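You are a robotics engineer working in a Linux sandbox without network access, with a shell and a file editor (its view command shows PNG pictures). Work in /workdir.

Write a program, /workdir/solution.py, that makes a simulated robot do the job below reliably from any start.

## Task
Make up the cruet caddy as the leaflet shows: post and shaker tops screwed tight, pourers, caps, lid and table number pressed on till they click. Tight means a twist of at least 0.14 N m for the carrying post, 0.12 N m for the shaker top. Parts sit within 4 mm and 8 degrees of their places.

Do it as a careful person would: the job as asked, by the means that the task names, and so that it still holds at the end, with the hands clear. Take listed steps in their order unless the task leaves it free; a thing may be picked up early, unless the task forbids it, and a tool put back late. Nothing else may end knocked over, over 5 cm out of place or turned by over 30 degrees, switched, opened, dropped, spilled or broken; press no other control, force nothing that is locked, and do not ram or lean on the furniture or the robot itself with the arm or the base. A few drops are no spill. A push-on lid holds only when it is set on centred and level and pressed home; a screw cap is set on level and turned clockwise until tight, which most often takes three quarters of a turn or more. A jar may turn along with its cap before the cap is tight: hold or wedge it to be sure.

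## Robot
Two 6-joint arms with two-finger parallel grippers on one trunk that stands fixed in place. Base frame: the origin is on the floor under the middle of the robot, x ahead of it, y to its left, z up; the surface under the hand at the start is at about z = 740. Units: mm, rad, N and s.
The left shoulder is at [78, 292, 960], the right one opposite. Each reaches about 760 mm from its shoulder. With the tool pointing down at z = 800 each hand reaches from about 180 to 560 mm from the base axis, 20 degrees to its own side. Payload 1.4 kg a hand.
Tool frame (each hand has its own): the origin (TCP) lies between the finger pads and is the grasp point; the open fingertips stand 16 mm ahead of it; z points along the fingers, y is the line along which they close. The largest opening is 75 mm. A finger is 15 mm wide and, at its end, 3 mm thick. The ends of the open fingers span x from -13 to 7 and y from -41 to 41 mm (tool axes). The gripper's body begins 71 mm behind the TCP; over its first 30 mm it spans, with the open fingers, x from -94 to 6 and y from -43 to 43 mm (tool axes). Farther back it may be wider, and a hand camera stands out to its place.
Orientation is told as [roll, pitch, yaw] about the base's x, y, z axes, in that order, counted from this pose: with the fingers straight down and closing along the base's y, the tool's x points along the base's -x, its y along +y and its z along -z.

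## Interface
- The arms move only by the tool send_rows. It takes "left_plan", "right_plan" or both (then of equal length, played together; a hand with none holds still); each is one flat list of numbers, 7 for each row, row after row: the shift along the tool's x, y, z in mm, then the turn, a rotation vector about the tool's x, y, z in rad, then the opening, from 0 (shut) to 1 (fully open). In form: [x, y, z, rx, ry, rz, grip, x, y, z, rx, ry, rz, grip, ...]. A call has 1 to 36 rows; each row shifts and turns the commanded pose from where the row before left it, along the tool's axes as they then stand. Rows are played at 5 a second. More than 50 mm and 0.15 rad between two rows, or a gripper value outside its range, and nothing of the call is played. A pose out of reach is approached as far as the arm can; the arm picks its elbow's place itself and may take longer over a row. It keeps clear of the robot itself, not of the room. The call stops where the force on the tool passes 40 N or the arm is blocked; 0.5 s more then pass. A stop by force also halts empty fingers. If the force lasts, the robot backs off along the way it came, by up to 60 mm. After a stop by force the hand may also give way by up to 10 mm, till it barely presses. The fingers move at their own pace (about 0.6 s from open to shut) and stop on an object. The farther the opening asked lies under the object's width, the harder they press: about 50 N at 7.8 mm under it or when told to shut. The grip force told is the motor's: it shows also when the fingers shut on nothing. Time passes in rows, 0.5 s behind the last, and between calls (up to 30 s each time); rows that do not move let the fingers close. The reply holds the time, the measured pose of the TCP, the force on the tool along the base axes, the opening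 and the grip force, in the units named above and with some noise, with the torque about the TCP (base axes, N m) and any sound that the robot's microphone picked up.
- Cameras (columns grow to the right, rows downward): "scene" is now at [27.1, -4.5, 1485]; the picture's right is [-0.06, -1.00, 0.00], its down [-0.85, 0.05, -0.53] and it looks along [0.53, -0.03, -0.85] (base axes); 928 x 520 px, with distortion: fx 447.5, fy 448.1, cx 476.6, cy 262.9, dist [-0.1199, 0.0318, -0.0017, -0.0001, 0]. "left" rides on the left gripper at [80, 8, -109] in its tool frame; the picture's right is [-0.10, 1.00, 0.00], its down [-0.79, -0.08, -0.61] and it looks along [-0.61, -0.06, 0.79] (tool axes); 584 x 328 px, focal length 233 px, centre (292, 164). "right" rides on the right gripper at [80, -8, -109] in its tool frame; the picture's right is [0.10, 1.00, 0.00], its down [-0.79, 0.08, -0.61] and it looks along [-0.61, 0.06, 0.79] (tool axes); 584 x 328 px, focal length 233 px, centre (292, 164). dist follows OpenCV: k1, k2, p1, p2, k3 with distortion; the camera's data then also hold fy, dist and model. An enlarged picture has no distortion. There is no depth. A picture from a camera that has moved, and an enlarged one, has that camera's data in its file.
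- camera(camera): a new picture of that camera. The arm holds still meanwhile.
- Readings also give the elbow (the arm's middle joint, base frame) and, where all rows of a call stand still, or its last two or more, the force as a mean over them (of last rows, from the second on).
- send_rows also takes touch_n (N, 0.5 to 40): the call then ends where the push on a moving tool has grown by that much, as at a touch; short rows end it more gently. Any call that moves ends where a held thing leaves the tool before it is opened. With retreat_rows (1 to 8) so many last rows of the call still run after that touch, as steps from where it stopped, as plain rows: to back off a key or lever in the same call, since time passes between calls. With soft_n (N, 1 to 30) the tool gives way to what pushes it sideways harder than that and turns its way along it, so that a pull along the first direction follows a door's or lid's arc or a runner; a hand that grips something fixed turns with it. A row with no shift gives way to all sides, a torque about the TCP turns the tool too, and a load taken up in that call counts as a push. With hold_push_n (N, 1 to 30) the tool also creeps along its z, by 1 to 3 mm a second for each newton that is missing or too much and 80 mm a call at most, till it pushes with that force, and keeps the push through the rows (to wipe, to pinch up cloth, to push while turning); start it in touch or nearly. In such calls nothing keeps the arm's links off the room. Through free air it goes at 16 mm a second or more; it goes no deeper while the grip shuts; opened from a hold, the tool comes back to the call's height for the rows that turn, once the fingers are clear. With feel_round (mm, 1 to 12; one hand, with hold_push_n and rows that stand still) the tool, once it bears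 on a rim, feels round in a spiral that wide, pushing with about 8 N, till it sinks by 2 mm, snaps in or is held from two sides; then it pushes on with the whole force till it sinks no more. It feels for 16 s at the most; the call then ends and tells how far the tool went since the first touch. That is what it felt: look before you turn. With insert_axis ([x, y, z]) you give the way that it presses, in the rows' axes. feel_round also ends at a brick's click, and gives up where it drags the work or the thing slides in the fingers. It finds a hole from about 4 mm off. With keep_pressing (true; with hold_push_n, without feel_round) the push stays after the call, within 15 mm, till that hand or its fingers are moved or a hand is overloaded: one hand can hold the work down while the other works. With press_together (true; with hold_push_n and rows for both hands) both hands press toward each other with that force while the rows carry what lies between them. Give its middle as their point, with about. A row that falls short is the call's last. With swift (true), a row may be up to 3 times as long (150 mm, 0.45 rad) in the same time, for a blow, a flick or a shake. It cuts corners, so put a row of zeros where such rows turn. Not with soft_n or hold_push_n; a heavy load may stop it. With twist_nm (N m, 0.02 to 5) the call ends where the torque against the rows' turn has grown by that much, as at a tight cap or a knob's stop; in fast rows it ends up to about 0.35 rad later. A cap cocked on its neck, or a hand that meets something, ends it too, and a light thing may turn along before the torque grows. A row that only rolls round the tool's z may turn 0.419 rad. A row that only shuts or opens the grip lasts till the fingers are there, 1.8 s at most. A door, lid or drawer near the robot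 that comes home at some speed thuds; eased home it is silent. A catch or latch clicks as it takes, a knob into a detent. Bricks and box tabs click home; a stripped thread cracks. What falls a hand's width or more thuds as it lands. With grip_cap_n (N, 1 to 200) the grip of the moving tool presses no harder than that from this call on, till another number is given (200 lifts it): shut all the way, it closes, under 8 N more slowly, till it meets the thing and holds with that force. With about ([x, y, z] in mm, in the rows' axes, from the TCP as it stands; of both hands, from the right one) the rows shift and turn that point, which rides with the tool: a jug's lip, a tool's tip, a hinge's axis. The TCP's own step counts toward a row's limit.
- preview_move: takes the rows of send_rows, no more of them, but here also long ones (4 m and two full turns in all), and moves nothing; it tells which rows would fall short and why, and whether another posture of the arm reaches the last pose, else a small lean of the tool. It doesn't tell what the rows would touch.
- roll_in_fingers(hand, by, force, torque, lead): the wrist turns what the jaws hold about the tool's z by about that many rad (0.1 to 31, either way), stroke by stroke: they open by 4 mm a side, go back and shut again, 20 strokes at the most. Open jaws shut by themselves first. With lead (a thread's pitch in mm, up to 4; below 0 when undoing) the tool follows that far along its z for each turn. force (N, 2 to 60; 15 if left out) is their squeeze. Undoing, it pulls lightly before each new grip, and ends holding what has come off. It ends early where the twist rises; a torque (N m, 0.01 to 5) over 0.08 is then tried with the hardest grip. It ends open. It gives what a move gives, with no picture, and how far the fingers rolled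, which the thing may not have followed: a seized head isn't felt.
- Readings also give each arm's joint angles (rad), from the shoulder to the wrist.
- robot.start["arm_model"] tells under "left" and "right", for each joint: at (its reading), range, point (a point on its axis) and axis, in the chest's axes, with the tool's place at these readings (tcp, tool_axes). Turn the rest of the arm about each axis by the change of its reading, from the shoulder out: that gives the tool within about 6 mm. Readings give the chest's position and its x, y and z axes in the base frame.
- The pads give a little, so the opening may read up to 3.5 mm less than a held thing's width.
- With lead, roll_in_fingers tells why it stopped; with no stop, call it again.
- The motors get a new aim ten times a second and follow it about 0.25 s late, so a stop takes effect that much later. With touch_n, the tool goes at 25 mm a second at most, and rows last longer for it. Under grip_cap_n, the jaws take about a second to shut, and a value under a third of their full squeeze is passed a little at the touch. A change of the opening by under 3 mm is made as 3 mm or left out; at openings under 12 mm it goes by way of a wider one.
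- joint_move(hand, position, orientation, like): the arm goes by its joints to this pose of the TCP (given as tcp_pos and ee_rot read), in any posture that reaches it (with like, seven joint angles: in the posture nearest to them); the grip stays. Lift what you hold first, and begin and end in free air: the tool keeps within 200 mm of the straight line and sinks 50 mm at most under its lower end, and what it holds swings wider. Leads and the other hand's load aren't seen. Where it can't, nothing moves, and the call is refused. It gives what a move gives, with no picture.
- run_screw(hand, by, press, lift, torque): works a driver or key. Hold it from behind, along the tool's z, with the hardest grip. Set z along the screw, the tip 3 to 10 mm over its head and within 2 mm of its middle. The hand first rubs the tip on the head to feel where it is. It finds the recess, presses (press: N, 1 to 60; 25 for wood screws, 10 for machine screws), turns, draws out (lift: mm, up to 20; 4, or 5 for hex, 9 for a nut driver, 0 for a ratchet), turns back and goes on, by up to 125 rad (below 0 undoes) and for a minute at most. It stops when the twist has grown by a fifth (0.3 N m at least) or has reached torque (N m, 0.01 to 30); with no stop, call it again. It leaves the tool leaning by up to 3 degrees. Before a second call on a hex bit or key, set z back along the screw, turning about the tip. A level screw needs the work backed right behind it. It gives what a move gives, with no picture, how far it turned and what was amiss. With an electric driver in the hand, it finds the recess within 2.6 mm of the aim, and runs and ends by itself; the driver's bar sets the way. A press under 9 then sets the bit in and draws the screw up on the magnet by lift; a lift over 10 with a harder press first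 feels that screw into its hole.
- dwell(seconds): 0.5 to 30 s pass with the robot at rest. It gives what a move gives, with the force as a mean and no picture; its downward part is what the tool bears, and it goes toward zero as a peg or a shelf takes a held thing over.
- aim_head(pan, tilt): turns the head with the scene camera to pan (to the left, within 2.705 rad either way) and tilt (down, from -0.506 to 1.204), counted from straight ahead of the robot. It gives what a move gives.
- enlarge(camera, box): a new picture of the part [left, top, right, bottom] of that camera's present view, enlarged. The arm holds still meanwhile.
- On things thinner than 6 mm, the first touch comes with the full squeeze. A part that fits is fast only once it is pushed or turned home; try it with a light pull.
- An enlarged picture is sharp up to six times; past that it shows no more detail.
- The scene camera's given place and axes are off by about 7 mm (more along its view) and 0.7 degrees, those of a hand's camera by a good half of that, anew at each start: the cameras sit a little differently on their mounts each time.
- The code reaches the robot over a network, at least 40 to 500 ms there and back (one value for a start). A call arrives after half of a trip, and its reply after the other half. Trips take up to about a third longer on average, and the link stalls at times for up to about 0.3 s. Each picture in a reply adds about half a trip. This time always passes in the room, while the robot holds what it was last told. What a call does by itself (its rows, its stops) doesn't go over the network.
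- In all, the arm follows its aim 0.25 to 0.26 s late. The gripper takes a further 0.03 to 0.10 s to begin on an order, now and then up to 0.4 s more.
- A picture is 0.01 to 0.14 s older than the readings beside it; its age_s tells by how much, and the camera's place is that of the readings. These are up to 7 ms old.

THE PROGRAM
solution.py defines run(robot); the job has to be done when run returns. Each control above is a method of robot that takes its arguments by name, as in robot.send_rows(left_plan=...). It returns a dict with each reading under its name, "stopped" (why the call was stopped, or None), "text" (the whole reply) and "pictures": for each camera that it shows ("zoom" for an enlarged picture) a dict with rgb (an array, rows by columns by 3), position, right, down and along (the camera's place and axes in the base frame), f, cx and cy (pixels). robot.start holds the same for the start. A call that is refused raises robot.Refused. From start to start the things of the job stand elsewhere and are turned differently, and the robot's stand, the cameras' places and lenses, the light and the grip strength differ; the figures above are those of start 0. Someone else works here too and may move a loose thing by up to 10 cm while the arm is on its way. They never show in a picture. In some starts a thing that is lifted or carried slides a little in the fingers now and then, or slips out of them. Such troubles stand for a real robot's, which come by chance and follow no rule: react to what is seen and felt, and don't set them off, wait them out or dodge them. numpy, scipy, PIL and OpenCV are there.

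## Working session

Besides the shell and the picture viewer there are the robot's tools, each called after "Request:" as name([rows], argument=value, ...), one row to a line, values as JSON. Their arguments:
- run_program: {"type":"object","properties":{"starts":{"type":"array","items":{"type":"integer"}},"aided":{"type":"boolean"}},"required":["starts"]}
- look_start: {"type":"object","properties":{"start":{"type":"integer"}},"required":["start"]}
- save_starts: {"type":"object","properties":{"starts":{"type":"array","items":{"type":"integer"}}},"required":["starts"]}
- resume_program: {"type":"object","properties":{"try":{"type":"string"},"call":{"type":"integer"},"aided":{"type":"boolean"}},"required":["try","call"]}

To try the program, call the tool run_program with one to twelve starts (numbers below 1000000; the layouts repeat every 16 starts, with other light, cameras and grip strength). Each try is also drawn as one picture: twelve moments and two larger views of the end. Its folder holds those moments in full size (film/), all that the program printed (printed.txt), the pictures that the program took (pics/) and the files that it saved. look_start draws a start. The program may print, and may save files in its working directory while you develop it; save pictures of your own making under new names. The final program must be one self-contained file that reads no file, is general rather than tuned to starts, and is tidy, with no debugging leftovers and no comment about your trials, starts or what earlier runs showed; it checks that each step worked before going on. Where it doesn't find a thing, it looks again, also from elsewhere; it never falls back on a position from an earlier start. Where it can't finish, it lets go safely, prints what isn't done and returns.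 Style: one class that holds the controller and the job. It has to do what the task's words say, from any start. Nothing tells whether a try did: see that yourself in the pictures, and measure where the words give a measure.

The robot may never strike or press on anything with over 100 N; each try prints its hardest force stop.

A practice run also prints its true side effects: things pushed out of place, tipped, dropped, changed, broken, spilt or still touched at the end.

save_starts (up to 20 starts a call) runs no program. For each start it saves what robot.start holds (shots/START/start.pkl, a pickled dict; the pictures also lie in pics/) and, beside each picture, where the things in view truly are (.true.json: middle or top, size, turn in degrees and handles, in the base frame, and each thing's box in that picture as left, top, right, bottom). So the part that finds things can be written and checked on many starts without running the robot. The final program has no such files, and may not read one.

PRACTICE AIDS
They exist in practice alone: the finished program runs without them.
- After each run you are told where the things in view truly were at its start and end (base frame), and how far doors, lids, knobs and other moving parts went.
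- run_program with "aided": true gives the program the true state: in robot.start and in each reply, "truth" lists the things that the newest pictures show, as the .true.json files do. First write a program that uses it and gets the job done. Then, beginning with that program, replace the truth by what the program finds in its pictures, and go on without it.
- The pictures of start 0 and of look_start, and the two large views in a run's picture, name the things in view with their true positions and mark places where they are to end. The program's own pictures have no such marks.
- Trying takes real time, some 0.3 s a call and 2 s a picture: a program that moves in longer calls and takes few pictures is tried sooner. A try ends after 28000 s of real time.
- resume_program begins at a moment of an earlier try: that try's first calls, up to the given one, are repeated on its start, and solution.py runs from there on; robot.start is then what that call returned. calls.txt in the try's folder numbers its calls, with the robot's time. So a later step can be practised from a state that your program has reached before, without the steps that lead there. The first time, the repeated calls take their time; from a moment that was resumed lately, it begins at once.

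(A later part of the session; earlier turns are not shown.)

```bash
cd /workdir; cat src/f_belief.py src/g_motion.py
```

```text
KINDS = {name: name.split()[0] for name in (
    "block", "oil", "vinegar", "pot", "pepper", "lid", "menu", "holder", "leaflet", "stand", "post", "salt", "napkins",
    "number", "pourer 1", "pourer 2", "top 1", "top 2", "cap 1", "cap 2")}
LOCAL_STRAY = spread(1.0, 0.25)


class Setback(Exception):
    """A step did not work; the text says how."""


class CruetCaddy:
    """The controller and the job.

    One Kalman filter holds the errors of the scene camera, of both arms with their cameras, and of
    every thing's pose. Each outline that is found in a picture corrects all of them together.
    """

    def __init__(self, robot):
        self.robot, self.things, self.clicks, self.span = robot, {}, 0, (0.0, 0.0)
        self.seats = {name: Record(base=base, place=np.array(place, float), entry=entry, done=False)
                      for name, (base, place, entry) in SEATS.items()}
        self.random = np.random.default_rng(0)
        sizes = {"scene": 6, **dict.fromkeys(KINDS, 6)}
        for hand in SIDES:
            sizes.update({hand: len(STRAY_SIZES), hand + " local": 6, hand + " mount": 6})
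        ends = np.cumsum(list(sizes.values()))
        self.slots = {name: slice(end - size, end) for (name, size), end in zip(sizes.items(), ends)}
        self.doubt = np.zeros((ends[-1], ends[-1]))
        self.scene_error = np.zeros(6)
        self.loosen("scene", spread(6, 0.6))
        self.cameras = {camera: plain_view(camera, picture) for camera, picture in robot.start["pictures"].items()}
        self.arms = {}
        for hand, side in SIDES.items():
            reading = read_tool(robot.start, hand)
            mount = inverse(reading) @ self.cameras[hand].given
            self.arms[hand] = Record(
                side=side, reading=reading, aim=reading, stray=np.zeros(len(STRAY_SIZES)), local=np.zeros(6), held=None,
                given_mount=mount, mount=mount, width=robot.start[hand + "_width"], opening=robot.start[hand + "_width"])
            self.loosen(hand, np.diag(STRAY_SIZES ** 2))
            self.loosen(hand + " local", LOCAL_STRAY)
            self.loosen(hand + " mount", spread(3.6, 0.35))

    # ---- The filter ---------------------------------------------------------------------------

    def own(self, name):
        """Picks one body's errors out of all."""
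        return np.eye(len(self.doubt))[self.slots[name]]

    def loosen(self, name, noise):
        self.doubt[self.slots[name], self.slots[name]] += noise

    def redefine(self, name, slopes, noise):
        """A body's errors are from now on these slopes of all errors, and some noise of their own."""
        self.doubt[self.slots[name]] = slopes @ self.doubt
        self.doubt[:, self.slots[name]] = self.doubt @ slopes.T
        self.loosen(name, noise)

    def stray(self, hand, readings):
        arm = self.arms[hand]
        return stray_slopes(arm.side, readings) @ arm.stray + arm.local

    def tool(self, hand):
        """Where the tool truly is."""
        return nudged(self.arms[hand].reading, self.stray(hand, self.arms[hand].reading))

    def reading_for(self, hand, tools, rounds=3):
        readings = tools
        for _ in range(rounds):
            readings = nudged(tools, -self.stray(hand, readings))
        return readings

    def tool_slopes(self, hand):
        arm = self.arms[hand]
        return stray_slopes(arm.side, arm.reading) @ self.own(hand) + self.own(hand + " local")

    def thing_slopes(self, thing):
        if thing.hand is None:
            return self.own(thing.name)
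        tool = self.tool(thing.hand)
        slopes = lever(tool, thing.pose) @ self.tool_slopes(thing.hand)
        return slopes + in_axes(tool) @ self.own(thing.name) if thing.name in KINDS else slopes

    def thing_pose(self, thing):
        thing = self.things.get(thing.name, thing)
        return thing.pose if thing.hand is None else self.tool(thing.hand) @ thing.in_hand

    def view_pose(self, view):
        if view.camera == "scene":
            return view.given @ nudged(np.eye(4), self.scene_error)
        return self.tool(view.camera) @ self.arms[view.camera].mount

    def view_slopes(self, view):
        if view.camera == "scene":
            return in_axes(view.given) @ self.own("scene")
        tool = self.tool(view.camera)
        return (lever(tool, view.pose) @ self.tool_slopes(view.camera)
                + in_axes(tool) @ self.own(view.camera + " mount"))

    def correct(self, change):
        self.scene_error += change[self.slots["scene"]]
        for hand, arm in self.arms.items():
            arm.stray += change[self.slots[hand]]
            arm.local += change[self.slots[hand + " local"]]
            arm.mount = nudged(arm.mount, change[self.slots[hand + " mount"]])
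        for name, thing in self.things.items():
            if thing.hand is None:
                thing.pose = nudged(thing.pose, change[self.slots[name]])
            else:
                thing.in_hand = nudged(thing.in_hand, change[self.slots[name]])
                thing.pose = self.thing_pose(thing)

    def stack_on(self, base):
        """A thing and all that rests on it."""
        return [base] + [thing for other in self.things.values() if other.base == base.name
                         for thing in self.stack_on(other)]

    def jostle(self, base, noise):
        """A thing may have moved by this noise, with all that rests on it."""
        slopes = sum(self.own(thing.name).T @ lever(base.pose, thing.pose) for thing in self.stack_on(base))
        self.doubt += slopes @ noise @ slopes.T

    def put(self, name, pose, noise, base=None):
        """Notes a thing at rest, as sure as the noise and the named thing that it rests on."""
        thing = self.things.setdefault(name, Record(name=name, kind=KINDS[name], shape=SHAPES[KINDS[name]]))
        thing.pose, thing.rest, thing.hand, thing.base = pose, pose, None, base
        slopes = lever(self.things[base].pose, pose) @ self.own(base) if base else 0 * self.own(name)
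        self.redefine(name, slopes, noise)
        return thing

    def fingers(self, hand):
        return Record(name=hand + " fingers", kind="fingers", shape=hand_shape(self.arms[hand].width),
                      pose=self.tool(hand), hand=hand, in_hand=np.eye(4))

    # ---- Looking ------------------------------------------------------------------------------

    def note_reading(self, hand, reading):
        arm = self.arms[hand]
        kept = np.exp(-max(way_length(arm.reading, reading) - 0.5, 0) / 300)
        arm.reading, arm.local = reading, arm.local * kept
        if kept < 1:
            self.redefine(hand + " local", kept * self.own(hand + " local"), (1 - kept ** 2) * LOCAL_STRAY)
        if arm.held:
            arm.held.pose = self.thing_pose(arm.held)

    def call(self, control, **arguments):
        """Calls the robot and notes its readings."""
        reply = getattr(self.robot, control)(**arguments)
        for hand, arm in self.arms.items():
            if hand + "_tcp_pos" in reply:
                self.note_reading(hand, read_tool(reply, hand))
                arm.width = reply[hand + "_width"]
        self.clicks += "snap" in str(reply.get("heard"))
        return reply

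    def whole_view(self, camera):
        """What a camera would take in now."""
        return changed(self.cameras[camera], pose=self.view_pose(self.cameras[camera]))

    def picture(self, camera, points=None, most=6.0):
        """A new view of a camera, enlarged round the points if any are given."""
        if points is None:
            picture = self.call("camera", camera=camera)["pictures"][camera]
        else:
            box = box_round(self.whole_view(camera), points, most)
            picture = self.call("enlarge", camera=camera, box=box)["pictures"]["zoom"]
        view = plain_view(camera, picture)
        if camera in SIDES:
            self.note_reading(camera, view.given @ inverse(self.arms[camera].given_mount))
        view.pose = self.view_pose(view)
        return view

    def overview(self, zoom):
        """The scene camera's view of the whole table, enlarged."""
        whole, corners = self.whole_view("scene"), box_corners(*TABLE_AREA)
        points = np.concatenate([corners, corners * [1, 0, 1]])
        pixels, size = raw_pixels(whole, points), np.floor(whole.size / zoom)
        counts = np.ceil(1.06 * np.ptp(pixels, axis=0) / size).astype(int)
        lows = product(*[np.linspace(*ends) for ends in zip(pixels.min(0), pixels.max(0) - size, counts)])
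        replies = [self.call("enlarge", camera="scene", box=np.floor([*low, *(low + size)]).tolist()) for low in lows]
        return pieced([plain_view("scene", reply["pictures"]["zoom"]) for reply in replies], whole, points, zoom)

    def blockers(self, view):
        """All that may stand in the way of a view."""
        limbs = [Record(name=hand + " arm", balls=limb_balls(SIDES[hand], self.tool(hand)))
                 for hand in SIDES if hand != view.camera]
        return [*self.things.values(), *(self.fingers(hand) for hand in SIDES), *limbs]

    def sight(self, view, thing, guess=None):
        """Fits a thing in a view, within what the filter allows or from a guess; nothing is noted yet."""
        view.pose = self.view_pose(view)
        thing = changed(thing, pose=self.thing_pose(thing))
        slopes = self.thing_slopes(thing) - lever(view.pose, thing.pose) @ self.view_slopes(view)
        floor = shape_doubt(view, thing)
        view.levels = {factor: changed(level, pose=view.pose) for factor, level in view.levels.items()}
        thing = changed(thing, slopes=slopes, spread=slopes @ self.doubt @ slopes.T + floor, floor=floor)
        return find(view, thing, self.blockers(view)) if guess is None else fit(view, thing, self.blockers(view), guess, 4)

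    def accept(self, view, found):
        """Corrects the filter by a fit."""
        seen, applied = inverse(view.pose) @ found.pose, np.zeros(len(self.doubt))
        cross = self.doubt @ found.slopes.T
        damping = np.linalg.inv(np.eye(6) + found.information @ (found.slopes @ cross + found.floor))
        for _ in range(3):
            miss = step_between(self.thing_pose(found), self.view_pose(view) @ seen) + found.slopes @ applied
            change = cross @ damping @ (found.pull + found.information @ miss)
            self.correct(change - applied)
            applied = change
        self.doubt -= cross @ damping @ found.information @ cross.T
        self.doubt = (self.doubt + self.doubt.T) / 2
        view.pose = self.view_pose(view)

    def observe(self, view, thing, least=0.5):
        found = self.sight(view, thing)
        if found and found.support >= least and found.surprise < 30:
            self.accept(view, found)
            return True
        return False

    # ---- Moving -------------------------------------------------------------------------------

    def play(self, hand, aims, **options):
        """Sends the rows that take the arm's aim through these poses, and returns the last reply."""
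        arm = self.arms[hand]
        for part in np.array_split(np.array(aims), (len(aims) + 35) // 36):
            steps = step_between(np.eye(4), inverse(np.array([arm.aim, *part[:-1]])) @ part)
            steps /= np.max([np.linalg.norm(steps[:, :3], axis=1) / 49.9, np.linalg.norm(steps[:, 3:], axis=1) / 0.149,
                             np.ones(len(steps))], 0)[:, None]
            rows = np.c_[steps, np.full(len(part), arm.opening / FULLY_OPEN)]
            reply = self.call("send_rows", **{hand + "_plan": rows.ravel().tolist()}, **options)
            if reply["stopped"]:
                arm.aim = arm.reading
                break
            for step in steps:
                arm.aim = arm.aim @ nudged(np.eye(4), step)
        return reply

    def follow(self, hand, way, pace, push=0.0, **options):
        """Moves the true tool along a way, aiming ahead by the joints' friction and down by a push in N."""
        arm = self.arms[hand]
        readings = self.reading_for(hand, way)
        readings[0] = arm.reading
        readings = np.array([arm.reading, *paced(arm.side, readings, pace)])
        joints = stray_slopes(arm.side, readings)[..., :6]
        damped = np.linalg.pinv(joints * ROW_WEIGHTS[:, None], rcond=1e-3) * ROW_WEIGHTS
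        leads = [damped[0] @ step_between(arm.reading, arm.aim)]
        for slopes, step in zip(damped[1:], step_between(readings[:-1], readings[1:])):
            leads.append(np.clip(leads[-1] + 5 * slopes @ step, -FRICTION, FRICTION))
        aims = bent(arm.side, readings, leads + push * leads_for_push(arm.side, readings, 8 * Z))[1:]
        reply = self.play(hand, aims, **options)
        if len(aims) > 3 and not (push or options or reply["stopped"]):
            miss = step_between(readings[-1], arm.reading)
            arm.aim = nudged(arm.aim, miss * np.clip(way_length(readings[-1], arm.reading) / 6, 0.3, 1))
        return reply

    def glide(self, hand, target, pace=14.0, **options):
        return self.follow(hand, straight(self.tool(hand), target), pace, **options)

    def settle(self, hand, target, point=np.zeros(3), within=0.6):
        """Corrects the tool's place till a point of its frame is where the target pose wants it."""
        arm = self.arms[hand]
        for _ in range(5):
            step = step_between(self.tool(hand) @ shift(point), target @ shift(point))
            if np.linalg.norm(step[:3] * [1, 1, 0.4]) < within and np.linalg.norm(step[3:]) < DEG:
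                return
            step[3:] *= np.linalg.norm(step[3:]) > 0.5 * DEG
            self.play(hand, [nudged(arm.aim @ shift(point), step) @ shift(-point)])

    def lower(self, hand, target, point, steered):
        """Steps down to the target, steering over the first mm, till it bears; tells the height that is left."""
        arm, start = self.arms[hand], self.tool(hand)
        gap = lambda: step_between(self.tool(hand) @ shift(point), target @ shift(point))
        height, sunk, least = -gap()[2], 0.0, np.inf
        while -gap()[2] > 0.7 and sunk - (height + gap()[2]) < 6:
            step = gap() * 0.7 * (height + gap()[2] < steered)
            step[3:] = 0
            step[2] = -1.5 if height + gap()[2] < steered + 3 else -2.5
            sunk -= step[2]
            reply = self.play(hand, [nudged(arm.aim, step)])
            least = min(least, reply[hand + "_force"][2])
            if reply["stopped"] or reply[hand + "_force"][2] > max(least, 0) + 9:
                break
        return -gap()[2]

    def press(self, hand, point, most):
        """Pushes straight down, ever harder till it clicks, and eases off; tells whether it clicked."""
        arm, heard = self.arms[hand], len(self.sounds)
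        rest, leads, force = arm.reading, leads_for_push(arm.side, arm.reading, point), 3.0
        ramp = lambda start, end: bent(arm.side, rest, np.outer(np.linspace(start, end, 2 + int(abs(end - start) / 2)), leads))
        while force < most + 10 and "snap" not in self.sounds[heard:]:
            reply = self.play(hand, ramp(force, force + 4)[1:])
            force += 4
            if reply["stopped"] or reply[hand + "_force"][2] > most or way_length(rest, arm.reading) > 14 + force:
                break
        self.play(hand, straight(arm.aim, rest)[::-2][::-1] if reply["stopped"] else ramp(force, 0)[1:])
        return "snap" in self.sounds[heard:]

    def set_opening(self, hand, opening, **options):
        arm = self.arms[hand]
        arm.opening = float(np.clip(opening, 0, FULLY_OPEN))
        return self.play(hand, [arm.aim], **options)

    def room(self, hand, tools):
        """The gap from an arm and its load to everything else, at each pose; none beyond the arm's reach."""
        arm = self.arms[hand]
        centres, radii = arm_balls(arm.side, tools, max(arm.width, arm.opening))
        if arm.held:
            balls = shape_balls(arm.held.shape)
            centres = np.concatenate([centres, carry(tools @ arm.held.in_hand, balls[:, :3])], 1)
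            radii = np.r_[radii, balls[:, 3]]
        gaps = gap_to([thing for thing in self.things.values() if thing.hand != hand], centres, radii, 50.0)
        other = OTHER[hand]
        near, sizes = arm_balls(SIDES[other], self.tool(other)[None], self.arms[other].width)
        near, sizes = near[0, sizes > 5], sizes[sizes > 5]
        apart = np.linalg.norm(centres[:, radii > 5, None] - near, axis=-1) - radii[radii > 5, None] - sizes
        gaps = np.min([gaps, (centres[..., 2] - radii).min(-1) - TABLE, apart.min((1, 2)) - 15], 0)
        return np.where(leeway(arm.side, self.reading_for(hand, tools, 2)) > 0, gaps, -np.inf)

    def leg(self, hand, start, end):
        """The way between two poses; a load that is upright at both stays so."""
        arm = self.arms[hand]
        way = swing(arm.side, start, end)
        if arm.held and min((pose @ arm.held.in_hand)[2, 2] for pose in (start, end)) > 0.99:
            way[1:-1] = levelled(way[1:-1] @ arm.held.in_hand) @ inverse(arm.held.in_hand)
        return way

    def find_way(self, hand, goal, margin):
        """The shortest way found that keeps the margin; straight up from its ends it may keep less."""
        start = self.tool(hand)
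        lifts = shift(np.outer([0, 30, 60, 100, 140, 190], Z))
        direct = self.leg(hand, start, goal)
        moves = self.random.uniform([-130, -110, 0, 0, 0, -0.6], [70, 110, 260, 0, 0, 0.6], (150, 6))
        vias = nudged(direct[self.random.integers(len(direct), size=len(moves))], moves)
        nodes = np.concatenate([lifts @ start, lifts @ goal, vias[self.room(hand, vias) > margin + 5][:40]])
        lengths = way_length(nodes[:, None], nodes[None]) + 40
        gaps = self.room(hand, nodes)
        ways, last = {}, len(lifts)
        for i in np.flatnonzero(gaps < margin):
            column = np.arange(len(nodes)) // last == i // last
            lengths[i, ~column] = lengths[~column, i] = np.inf
        for _ in range(400):
            before = dijkstra(np.where(lengths < np.inf, lengths, 0), indices=0, return_predecessors=True)[1]
            if before[last] < 0:
                return None
            chain = [last]
            while chain[0] != 0:
                chain.insert(0, before[chain[0]])
            for i, j in zip(chain, chain[1:]):
                if (i, j) not in ways:
                    upward = i // last == j // last < 2
                    ways[i, j] = straight(nodes[i], nodes[j]) if upward else self.leg(hand, nodes[i], nodes[j])
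                    need = min(margin, gaps[i // last * last] - 1) if upward else margin
                    if not self.room(hand, ways[i, j][1:]).min() > need:
                        lengths[i, j] = lengths[j, i] = np.inf
                        break
            else:
                return np.concatenate([start[None]] + [ways[pair][1:] for pair in zip(chain, chain[1:])])
        return None

    def travel(self, hand, goal):
        for margin in (30, 20, 12, 6):
            way = self.find_way(hand, goal, margin)
            if way is not None:
                if self.follow(hand, way, 26.0 if self.arms[hand].held else 40.0)["stopped"]:
                    raise Setback(f"the {hand} arm was stopped on its way")
                return
        raise Setback(f"no free way for the {hand} arm")

    def park(self, hand):
        home = parked_tool(SIDES[hand])
        if way_length(self.tool(hand), home) > 60:
            self.travel(hand, home)
```

```bash
cd /workdir; cat src/h_plan.py src/i_look.py src/j_skills.py src/k_screw.py src/l_survey.py; cat feas.py mock.py
```

```text
    # ---- Planning. A scene maps names to things, as they stand now or will stand later. ---------

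    def foresee(self, names):
        """The scene once the named parts are in their places."""
        scene = dict(self.things)
        for name in names:
            if name in scene and self.seats[name].base in scene and not self.is_seated(name):
                scene[name] = changed(scene[name], pose=self.goals(name, scene)[0][0])
        return scene

    def is_seated(self, name):
        return name in self.things and self.things[name].base == self.seats[name].base

    def goals(self, name, scene):
        """The poses in which a part may be set in its place, and their costs."""
        seat = scene[self.seats[name].base].pose @ shift(self.seats[name].place)
        if is_turned(scene[name]):
            return seat @ SPINS, np.zeros(len(SPINS))
        leans = np.repeat([0, 5, -5], 2) * DEG
        return seat @ np.tile(SPINS[::18], (3, 1, 1)) @ shift(10 * Z) @ turn(X, leans) @ shift(-10 * Z), 3.0 * (leans != 0)

    def pose_costs(self, hand, tools, opening, obstacles, lift=25.0):
        """How awkward each tool pose is, with the way up and back from it; infinite if it can't be had."""
        flat = tools.reshape(-1, 4, 4)
        costs, gaps = np.zeros(len(flat)), np.full(len(flat), np.inf)
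        for up in {0.0, lift}:
            live = np.flatnonzero(costs < np.inf)
            readings = self.reading_for(hand, shift(up * Z) @ flat[live], 1)
            margin, sway = leeway(SIDES[hand], readings), posture(SIDES[hand], readings).angles[:, 4] - np.pi / 2
            cramped = 5 * np.maximum(1 - margin / 0.35, 0) ** 2 + 0.5 * sway ** 2
            costs[live] = np.where(margin < 0.02, np.inf, np.maximum(costs[live], cramped))
        for up, back in {(0.0, 0.0), (lift, 0.0), (lift, 1.6 * lift)}:
            live = np.flatnonzero((costs < np.inf) & (gaps > 1.5))
            if len(live):
                gap = clearance(SIDES[hand], shift(up * Z) @ flat[live] @ shift(-back * Z), opening, obstacles)
                gaps[live] = np.minimum(gaps[live], gap)
        costs += np.where(gaps < 1.5, np.inf, 10 * np.maximum(1 - gaps / 14, 0) ** 2)
        return costs.reshape(tools.shape[:-2])

    def grasp_costs(self, hand, thing, tools, play, scene):
        """Costs of tool poses at a thing, with the fingers open by so much play."""
        obstacles = [other for other in scene.values() if other.name != thing.name]
        return self.pose_costs(hand, tools, GRIPS[thing.kind][0] + play, obstacles)

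    def holds(self, thing, scene):
        """The ways to get hold of a thing, for each hand that can: grasps, picking poses and costs."""
        if thing.hand:
            return {thing.hand: (inverse(thing.in_hand)[None], [None], np.zeros(1))}
        grasps, costs, picks, extras = grasp_choices(thing)
        holds = {}
        for hand in SIDES:
            totals = self.grasp_costs(hand, thing, thing.pose @ picks, 18, scene) + extras + costs[:, None]
            usable = [i for i in np.argsort(totals.min(1)) if totals[i].min() < np.inf]
            if usable:
                holds[hand] = grasps[usable], picks[usable, totals[usable].argmin(1)], totals[usable].min(1)
        return holds

    def cheapest(self, thing, holds, goals, goal_costs, scene, most=60):
        """The cheapest move that sets a thing down in one of the goal poses."""
        best = Record(cost=np.inf)
        goals, goal_costs = goals[goal_costs < np.inf], goal_costs[goal_costs < np.inf]
        for hand, (grasps, picks, costs) in holds.items():
            if len(goals) and costs[0] < best.cost:
                totals = self.grasp_costs(hand, thing, goals[None] @ grasps[:most, None], 10, scene)
                totals += costs[:most, None] + goal_costs
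                row, goal = np.unravel_index(totals.argmin(), totals.shape)
                if totals[row, goal] < best.cost:
                    best = Record(cost=totals[row, goal], hand=hand, pick=picks[row], goal=goals[goal], final=True)
        return best

    def free_spots(self, thing, scene):
        """Roomy places on the table, between the things at its two ends; the handiest first."""
        low, high = np.clip(self.span, -460, 460)
        spots = np.array([(x, y, TABLE) for x in range(250, 600, 15) for y in np.arange(low, high, 15)], float)
        room = gap_to([other for other in scene.values() if other.name != thing.name], spots[:, None] + 10 * Z, 0.0, 110.0)
        chosen = []
        for i in np.argsort(-room + 0.15 * np.abs(spots[:, 1]) + 0.1 * np.abs(spots[:, 0] - 350)):
            if room[i] > np.ptp(thing.shape.rim[:, 0]) / 2 + 22 and len(chosen) < 18 and all(
                    np.linalg.norm(spots[i] - other) > 60 for other in chosen):
                chosen.append(spots[i])
        return np.array(chosen).reshape(-1, 3)

    def best_stopover(self, thing, holds, now, then):
        """The cheapest move to a place on the table, now, from which a part can go to its place then."""
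        best, spots = Record(cost=np.inf), self.free_spots(thing, now)
        goals, goal_costs = self.goals(thing.name, then)
        rests = {"menu": (), "post": (), "pourer": (True,), "cap": (False, True)}.get(thing.kind, (False,))
        for lying in rests if len(spots) and holds else ():
            rest = resting(thing.kind, lying)
            if lying and abs(thing.rest[2, 2]) < 0.5:
                rest = rest @ turn(Z, heading(rest[2, :3]) - heading(thing.rest[2, :3]))
            grasps, costs = grasp_choices(changed(thing, pose=rest))[:2]
            stops = shift(spots - TABLE * Z)[:, None] @ SPINS[::2] @ rest
            onward = np.full(stops.shape[:2], np.inf)
            for hand in SIDES:
                placing = costs + (self.grasp_costs(hand, thing, goals[None] @ grasps[:, None], 10, then) + goal_costs).min(1)
                for i in [i for i in np.argsort(placing)[:6] if placing[i] < np.inf]:
                    onward = np.minimum(onward, placing[i] + self.grasp_costs(hand, thing, stops @ grasps[i], 18, then))
            if is_turned(thing) and not lying:
                onward[:] = onward.min(1, keepdims=True)
            move = self.cheapest(thing, holds, stops.reshape(-1, 4, 4), onward.ravel() + 4 + 2 * lying, now, 10)
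            best = changed(move, final=False) if move.cost < best.cost else best
        return best

    def best_move(self, name, scene):
        """The next move of a part: to its place, or to a stopover where that is much easier."""
        thing = scene[name]
        holds = self.holds(thing, scene)
        direct = self.cheapest(thing, holds, *self.goals(name, scene), scene)
        if direct.cost < 9:
            return direct
        return min(direct, self.best_stopover(thing, holds, scene, scene), key=lambda move: move.cost)

    # ---- Keeping track ------------------------------------------------------------------------

    def viewpoints(self, hand, point, distances, margin):
        """Free tool poses that point at a place from these distances, in many attitudes."""
        count, side = 400, SIDES[hand]
        facing = heading(point - arm_base(side)) + self.random.uniform(-0.7, 0.7, count)
        tools = (shift(point) @ turn(Z, facing) @ leaning_tool(self.random.uniform(-0.3, 1.0, count))
                 @ turn(Z, self.random.normal(0, 0.6, count)) @ shift(np.outer(self.random.uniform(*distances, count), -Z)))
        tools = tools[leeway(side, tools) > 0.2]
        return tools[self.room(hand, tools) > margin] if len(tools) else tools

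    def see_landmarks(self, view, names):
        """Corrects the filter by those of the named things that show well, the largest first."""
        lengths = {name: len(contour(view, self.things[name], self.blockers(view))[0])
                   for name in names if name in self.things}
        return [name for name in sorted(lengths, key=lengths.get, reverse=True)[:5]
                if lengths[name] > 30 and self.observe(view, self.things[name])]

    def calibrate(self, hand):
        """Learns where the hand's camera sits, and how the arm strays, from a few looks at the block."""
        arm, middle = self.arms[hand], carry(self.things["block"].pose, BLOCK_TOP * Z)
        fingers = self.fingers(hand)
        self.observe(self.picture(hand, carry(fingers.pose, box_corners((-25, -55, -25), (10, 55, 25)))), fingers)
        for _ in range(5):
            tools = self.viewpoints(hand, middle, (120, 260), 48)
            slopes, slot = stray_slopes(arm.side, tools), self.slots[hand]
            doubts = slopes @ self.doubt[slot, slot] @ np.swapaxes(slopes, 1, 2)
            gains = np.linalg.slogdet(doubts + LOCAL_STRAY)[1] - way_length(self.tool(hand), tools) / 200
            self.travel(hand, tools[gains.argmax()])
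            self.see_landmarks(self.picture(hand), ["block"])

    # ---- Taking and setting down --------------------------------------------------------------

    def close_up(self, camera, things, margin=8.0):
        """An enlarged view of the things, as far as they are in the camera's field."""
        points = np.concatenate([carry(thing.pose, box_corners(thing.shape.rim.min(0) - margin,
                                                               thing.shape.rim.max(0) + margin)) for thing in things])
        return self.picture(camera, points, 6.0 if camera == "scene" else 4.0)

    def hover_near(self, hand, target, points):
        """A roomy pose with a free straight way to the target, from which the points are seen if possible."""
        ups, backs = np.array(list(product((0, 15, 30, 50, 75, 105, 140, 180), (0, 25, 50, 80)))).T
        hovers = shift(np.outer(ups, Z)) @ target @ shift(np.outer(backs, -Z))
        gaps, need = self.room(hand, hovers), min(self.room(hand, target[None])[0] - 0.5, 5)
        blockers = [thing for thing in self.things.values() if thing.hand is None]
        seen = np.array([in_sight(changed(self.cameras[hand], pose=hover @ self.arms[hand].mount), points,
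                                  blockers).mean() for hover in hovers])
        costs = way_length(hovers, target) / 100 - 2 * seen + 4 * np.maximum(1 - gaps / 22, 0)
        for i in np.argsort(costs):
            if gaps[i] > 6 and self.room(hand, straight(hovers[i], target)).min() > need:
                return hovers[i]
        raise Setback(f"no free approach for the {hand} arm")

    def attach(self, hand, thing):
        """Notes that the pads have centred the thing and hold it."""
        tool = self.tool(hand)
        slopes = in_axes(tool).T @ (self.thing_slopes(thing) - lever(tool, thing.pose) @ self.tool_slopes(hand))
        held = inverse(tool) @ thing.pose
        pinch = shift(held[:3, 3] + held[:3, 2] * np.dot(8 * Z - held[:3, 3], held[:3, 2]))
        across = unit(Y - held[:3, 2] * held[1, 2]) if is_turned(thing) else held[:3, 1] * np.sign(held[1, 1])
        centring = np.r_[-pinch[1, 3] * Y, np.cross(across, Y)]
        thing.hand, thing.in_hand = hand, nudged(pinch, centring) @ inverse(pinch) @ held
        to_origin = lever(pinch, held)
        self.redefine(thing.name, to_origin @ np.diag([1, 0, 1, 0, 1, 0]) @ lever(held, pinch) @ slopes,
                      to_origin @ spread([0.7, 0.3, 0.7], [0.6, 1.2, 0.6]) @ to_origin.T)
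        thing.pose, self.arms[hand].held = self.thing_pose(thing), thing

    def take(self, thing, hand, grasp):
        arm, width = self.arms[hand], GRIPS[thing.kind][0]
        self.park(OTHER[hand])
        arm.opening = min(width + 20, FULLY_OPEN)
        marks = carry(thing.pose, thing.shape.rim + unit(thing.shape.rim - thing.shape.middle) * 3)
        self.travel(hand, self.hover_near(hand, thing.pose @ grasp, marks))
        self.see_landmarks(self.picture(hand), ["block", "stand"])
        self.observe(self.close_up(hand, [thing], 14), thing)
        start = self.tool(hand)
        near = nudged(thing.pose @ grasp, np.r_[unit(start[:3, 3] - (thing.pose @ grasp)[:3, 3]) * 12, 0, 0, 0])
        self.glide(hand, near)
        self.observe(self.close_up(hand, [thing]), thing)
        self.glide(hand, thing.pose @ grasp, 6)
        self.settle(hand, thing.pose @ grasp, within=1.0)
        self.set_opening(hand, 0)
        self.attach(hand, thing)
        self.glide(hand, shift(30 * Z) @ self.tool(hand), 8)

    def tool_for(self, thing, pose):
        """The tool's pose that gives a held thing this pose; a turned part keeps its spin."""
        return pose @ inverse(thing.in_hand)

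    def look_at_fit(self, hand, support):
        thing = self.arms[hand].held
        self.see_landmarks(self.picture(hand), ["block"])
        for camera in (hand, "scene"):
            view = self.close_up(camera, [thing] + ([] if support.name == "block" else [support]))
            self.observe(view, support)
            self.observe(view, thing)

    def poise(self, hand, support, seat, entry):
        """Brings the load over its seat on the support, entry above it."""
        thing = self.arms[hand].held
        above = lambda gap: self.tool_for(thing, support.pose @ shift((entry + gap) * Z) @ seat)
        marks = carry(support.pose @ seat, [(30 * np.cos(a), 30 * np.sin(a), entry + 3) for a in range(6)])
        self.travel(hand, self.hover_near(hand, above(14), marks))
        self.look_at_fit(hand, support)
        self.glide(hand, above(14))
        self.glide(hand, above(5), 6)
        self.settle(hand, above(5), thing.in_hand[:3, 3])
        self.look_at_fit(hand, support)
        self.settle(hand, above(4), thing.in_hand[:3, 3])

    def let_go(self, hand, support, seat, noise):
        arm = self.arms[hand]
        thing, arm.held = arm.held, None
        self.set_opening(hand, GRIPS[thing.kind][0] + 12)
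        pose = support.pose @ seat
        self.put(thing.name, pose, noise, lever(support.pose, pose) @ self.thing_slopes(support))
        self.things[thing.name].support = support.name
        self.jostle(self.things["block"], spread([1.5, 1.5, 0], [0, 0, 0.6]))
        self.glide(hand, self.hover_near(hand, self.tool(hand), pose[None, :3, 3]))

    # ---- Screwing -----------------------------------------------------------------------------

    def best_arc(self, thing, hands):
        """The hand and grasp that can turn a standing part farthest in one stroke, and the stroke's ends."""
        angles = np.arange(72) * 5 * DEG
        best = Record(worth=0.0)
        for hand in hands:
            grasps, own_costs = standing_grasps(thing.kind)
            tools = (thing.pose @ turn(Z, angles))[None] @ grasps[:, None]
            costs = self.pose_costs(hand, tools, GRIPS[thing.kind][0] + 10, self.others(thing.name), (0,))
            for grasp, own_cost, row in zip(grasps, own_costs, np.tile(costs, 2)):
                for limit in (3.0, 6.0, 9.0):
                    ends = np.flatnonzero(np.diff(np.r_[0, row < limit, 0])).reshape(-1, 2)
                    for first, after in ends:
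                        worth = min(after - first - 1, 40) / (4 + limit + own_cost)
                        if worth > best.worth:
                            best = Record(worth=worth, hand=hand, grasp=grasp, start=(after - 1) * 5 * DEG,
                                          end=max(first, after - 41) * 5 * DEG)
        return best

    def circle(self, thing, grasp, start, end):
        return thing.pose @ turn(Z, np.linspace(start, end, int(abs(end - start) / 0.06) + 2)) @ grasp

    # ---- Searching ----------------------------------------------------------------------------

    def detect(self, view, name, spots, cell, rests):
        """Looks for a thing on the table round the spots, resting in one of the ways; notes it if found."""
        kind, blockers, best = KINDS[name], self.blockers(view), Record(worth=0.55)
        view.table = np.median(tones_at(view, sunflower(600, 0, 420) + [450, 0, TABLE], blockers), axis=0)
        size = 3 + SHAPES[kind].radius / 20
        noise = spread([size, size, 0.1], [0.05, 0.05, 6])
        self.debug = []
        for rest in rests:
            model = Record(name=name, kind=kind, shape=SHAPES[kind], pose=rest)
            for pose in candidates(view, model, spots, cell, blockers):
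                found = self.sight(view, self.put(name, pose, noise))
                del self.things[name]
                if found and found.seen >= 20 and self.has_room(found):
                    shown = found.seen / len(contour(view, found)[0])
                    found.worth = (found.support - 0.003 * found.surprise - 0.3 * max(0.7 - shown, 0)
                                   - (0.03 if kind in ("pourer", "leaflet") else 0.15) * np.clip(colour_miss(view, found, blockers) - 0.8, 0, 5))
                    found.start = pose
                    best = found if found.worth > best.worth else best
                    self.debug.append((round(found.worth, 2), *found.pose[:2, 3].round(), round(found.support,2), round(colour_miss(view, found, blockers),1), round(found.surprise)))
        self.debug.sort(reverse=True)
        if hasattr(best, "start"):
            self.put(name, best.start, noise)
            self.accept(view, best)
        return name in self.things

    def has_room(self, thing):
        """Whether a thing could be there, or would stand in another."""
        balls = shape_balls(thing.shape)
        others = [other for other in self.things.values() if other.name != thing.name and other.hand is None]
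        return gap_to(others, carry(thing.pose, balls[:, :3])[None], balls[:, 3])[0] > -8
from lay import *
from mock import Mock
LID={2:(749,254),14:(560,210)}
def world(i,cls=CruetCaddy):
    c=cls(Mock(i)); T=truth(i)
    if 'lid' not in T: T['lid']=mk('lid',shift([*LID[i],740] if i in LID else lid(i)))
    if i==1: T['pourer 1'].pose=shift([490,-362,0])@turn(Z,np.pi)@resting('pourer',True)
    for n,t in T.items(): c.put(n,t.pose,spread(.1,.1))
    c.put('leaflet',shift([740 if i not in(0,2) else 790,c.things['block'].pose[1,3]-20,0])@turn(Z,-1.48)@resting('leaflet'),spread(1,1)); c.reading_for=lambda h,t,r=1:t
    y=[t.pose[1,3] for t in c.things.values()]; c.span=(min(y),max(y))
    return c
if __name__=='__main__':
  for i in map(int,sys.argv[1:]):
    c=world(i); o=[]; t0=time.time(); done=[]
    for n in sum(STEPS,()):
        if n not in c.things: continue
        S=c.foresee(done); m=c.best_move(n,S); done.append(n)
        if m.cost>12:
            t=S[n]; H=c.holds(t,S); e=c.best_stopover(c.things[n],c.holds(c.things[n],c.things),c.things,S)
            o.append(f"{n}:{m.cost:.0f}{'' if getattr(m,'final',1) else 's'}(pick {' '.join(f'{h[0]}{v[2][0]:.0f}' for h,v in H.items())} early {e.cost:.0f})".replace('inf','-'))
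    print(i,f'{time.time()-t0:.0f}s',' '.join(o),flush=True)
"""kinematic stand-in for the robot: blank pictures, checks row limits. python3 mock.py START runs solution.py"""
from dev import *
import os,runpy
class Mock:
    class Refused(Exception): pass
    def __init__(s,i):
        s.start=pickle.load(open(f'/workdir/shots/{i}/start.pkl','rb')); s.T={h:read_tool(s.start,h) for h in SIDES}; s.w={h:75. for h in SIDES}; s.t=0; s.n=0
        s.M={h:inverse(s.T[h])@camera_pose(s.start['pictures'][h]) for h in SIDES}; s.scene=camera_pose(s.start['pictures']['scene'])
    def reply(s):
        r=dict(stopped=None,text='',clock=s.t); s.n+=1
        for h in SIDES:
            r.update({h+'_tcp_pos':s.T[h][:3,3].tolist(),h+'_ee_rot':Rotation.from_matrix((s.T[h]@DOWN)[:3,:3]).as_euler('xyz').tolist(),h+'_width':s.w[h],h+'_force':[0,0,0],h+'_mean force':[0,0,0],h+'_torque':[0,0,0],h+'_grip_force':0})
        return r
    def send_rows(s,left_plan=None,right_plan=None,**k):
        for h,p in(('left',left_plan),('right',right_plan)):
            if p is None: continue
            assert all(type(x) is float for x in p); p=np.reshape(p,(-1,7)); assert 1<=len(p)<=36; s.t+=.2*len(p)+.5
            for r in p:
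                assert np.linalg.norm(r[:3])<=50 and np.linalg.norm(r[3:6])<=.15 and 0<=r[6]<=1,r
                s.T[h]=s.T[h]@nudged(np.eye(4),r[:6]); s.w[h]=75*r[6]
                if leeway(SIDES[h],s.T[h])<-.03: print('MOCK: out of range',posture(SIDES[h],s.T[h]).angles)
        return s.reply()
    def dwell(s,seconds): return s.reply()
    def aim_head(s,pan,tilt): return s.reply()
    def pic(s,c,box=None):
        p=dict(s.start['pictures'][c]); P=s.scene if c=='scene' else s.T[c]@s.M[c]; H,W=p['rgb'].shape[:2]
        p.update(position=P[:3,3],right=P[:3,0],down=P[:3,1],along=P[:3,2],rgb=p['rgb']*0+128)
        if box:
            assert 0<=box[0]<box[2]<=W and 0<=box[1]<box[3]<=H,box
            z=W/(box[2]-box[0]); p.update(f=p['f']*z,cx=(p['cx']-box[0])*z,cy=(p['cy']-box[1])*z); p.pop('dist',0)
        return p
    def camera(s,camera): return dict(pictures={camera:s.pic(camera)},text='')
    def enlarge(s,camera,box): return dict(pictures={'zoom':s.pic(camera,box)},text='')
if __name__=='__main__':
    i=int(sys.argv[1]); d=f'/workdir/tmp/mock_start{i}'; os.makedirs(d,exist_ok=True); os.chdir(d); os.environ['MOCK']='1'
    m=Mock(i); t=time.time(); runpy.run_path('/workdir/solution.py')['run'](m); print('mock ok',m.n,m.t,time.time()-t)
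```

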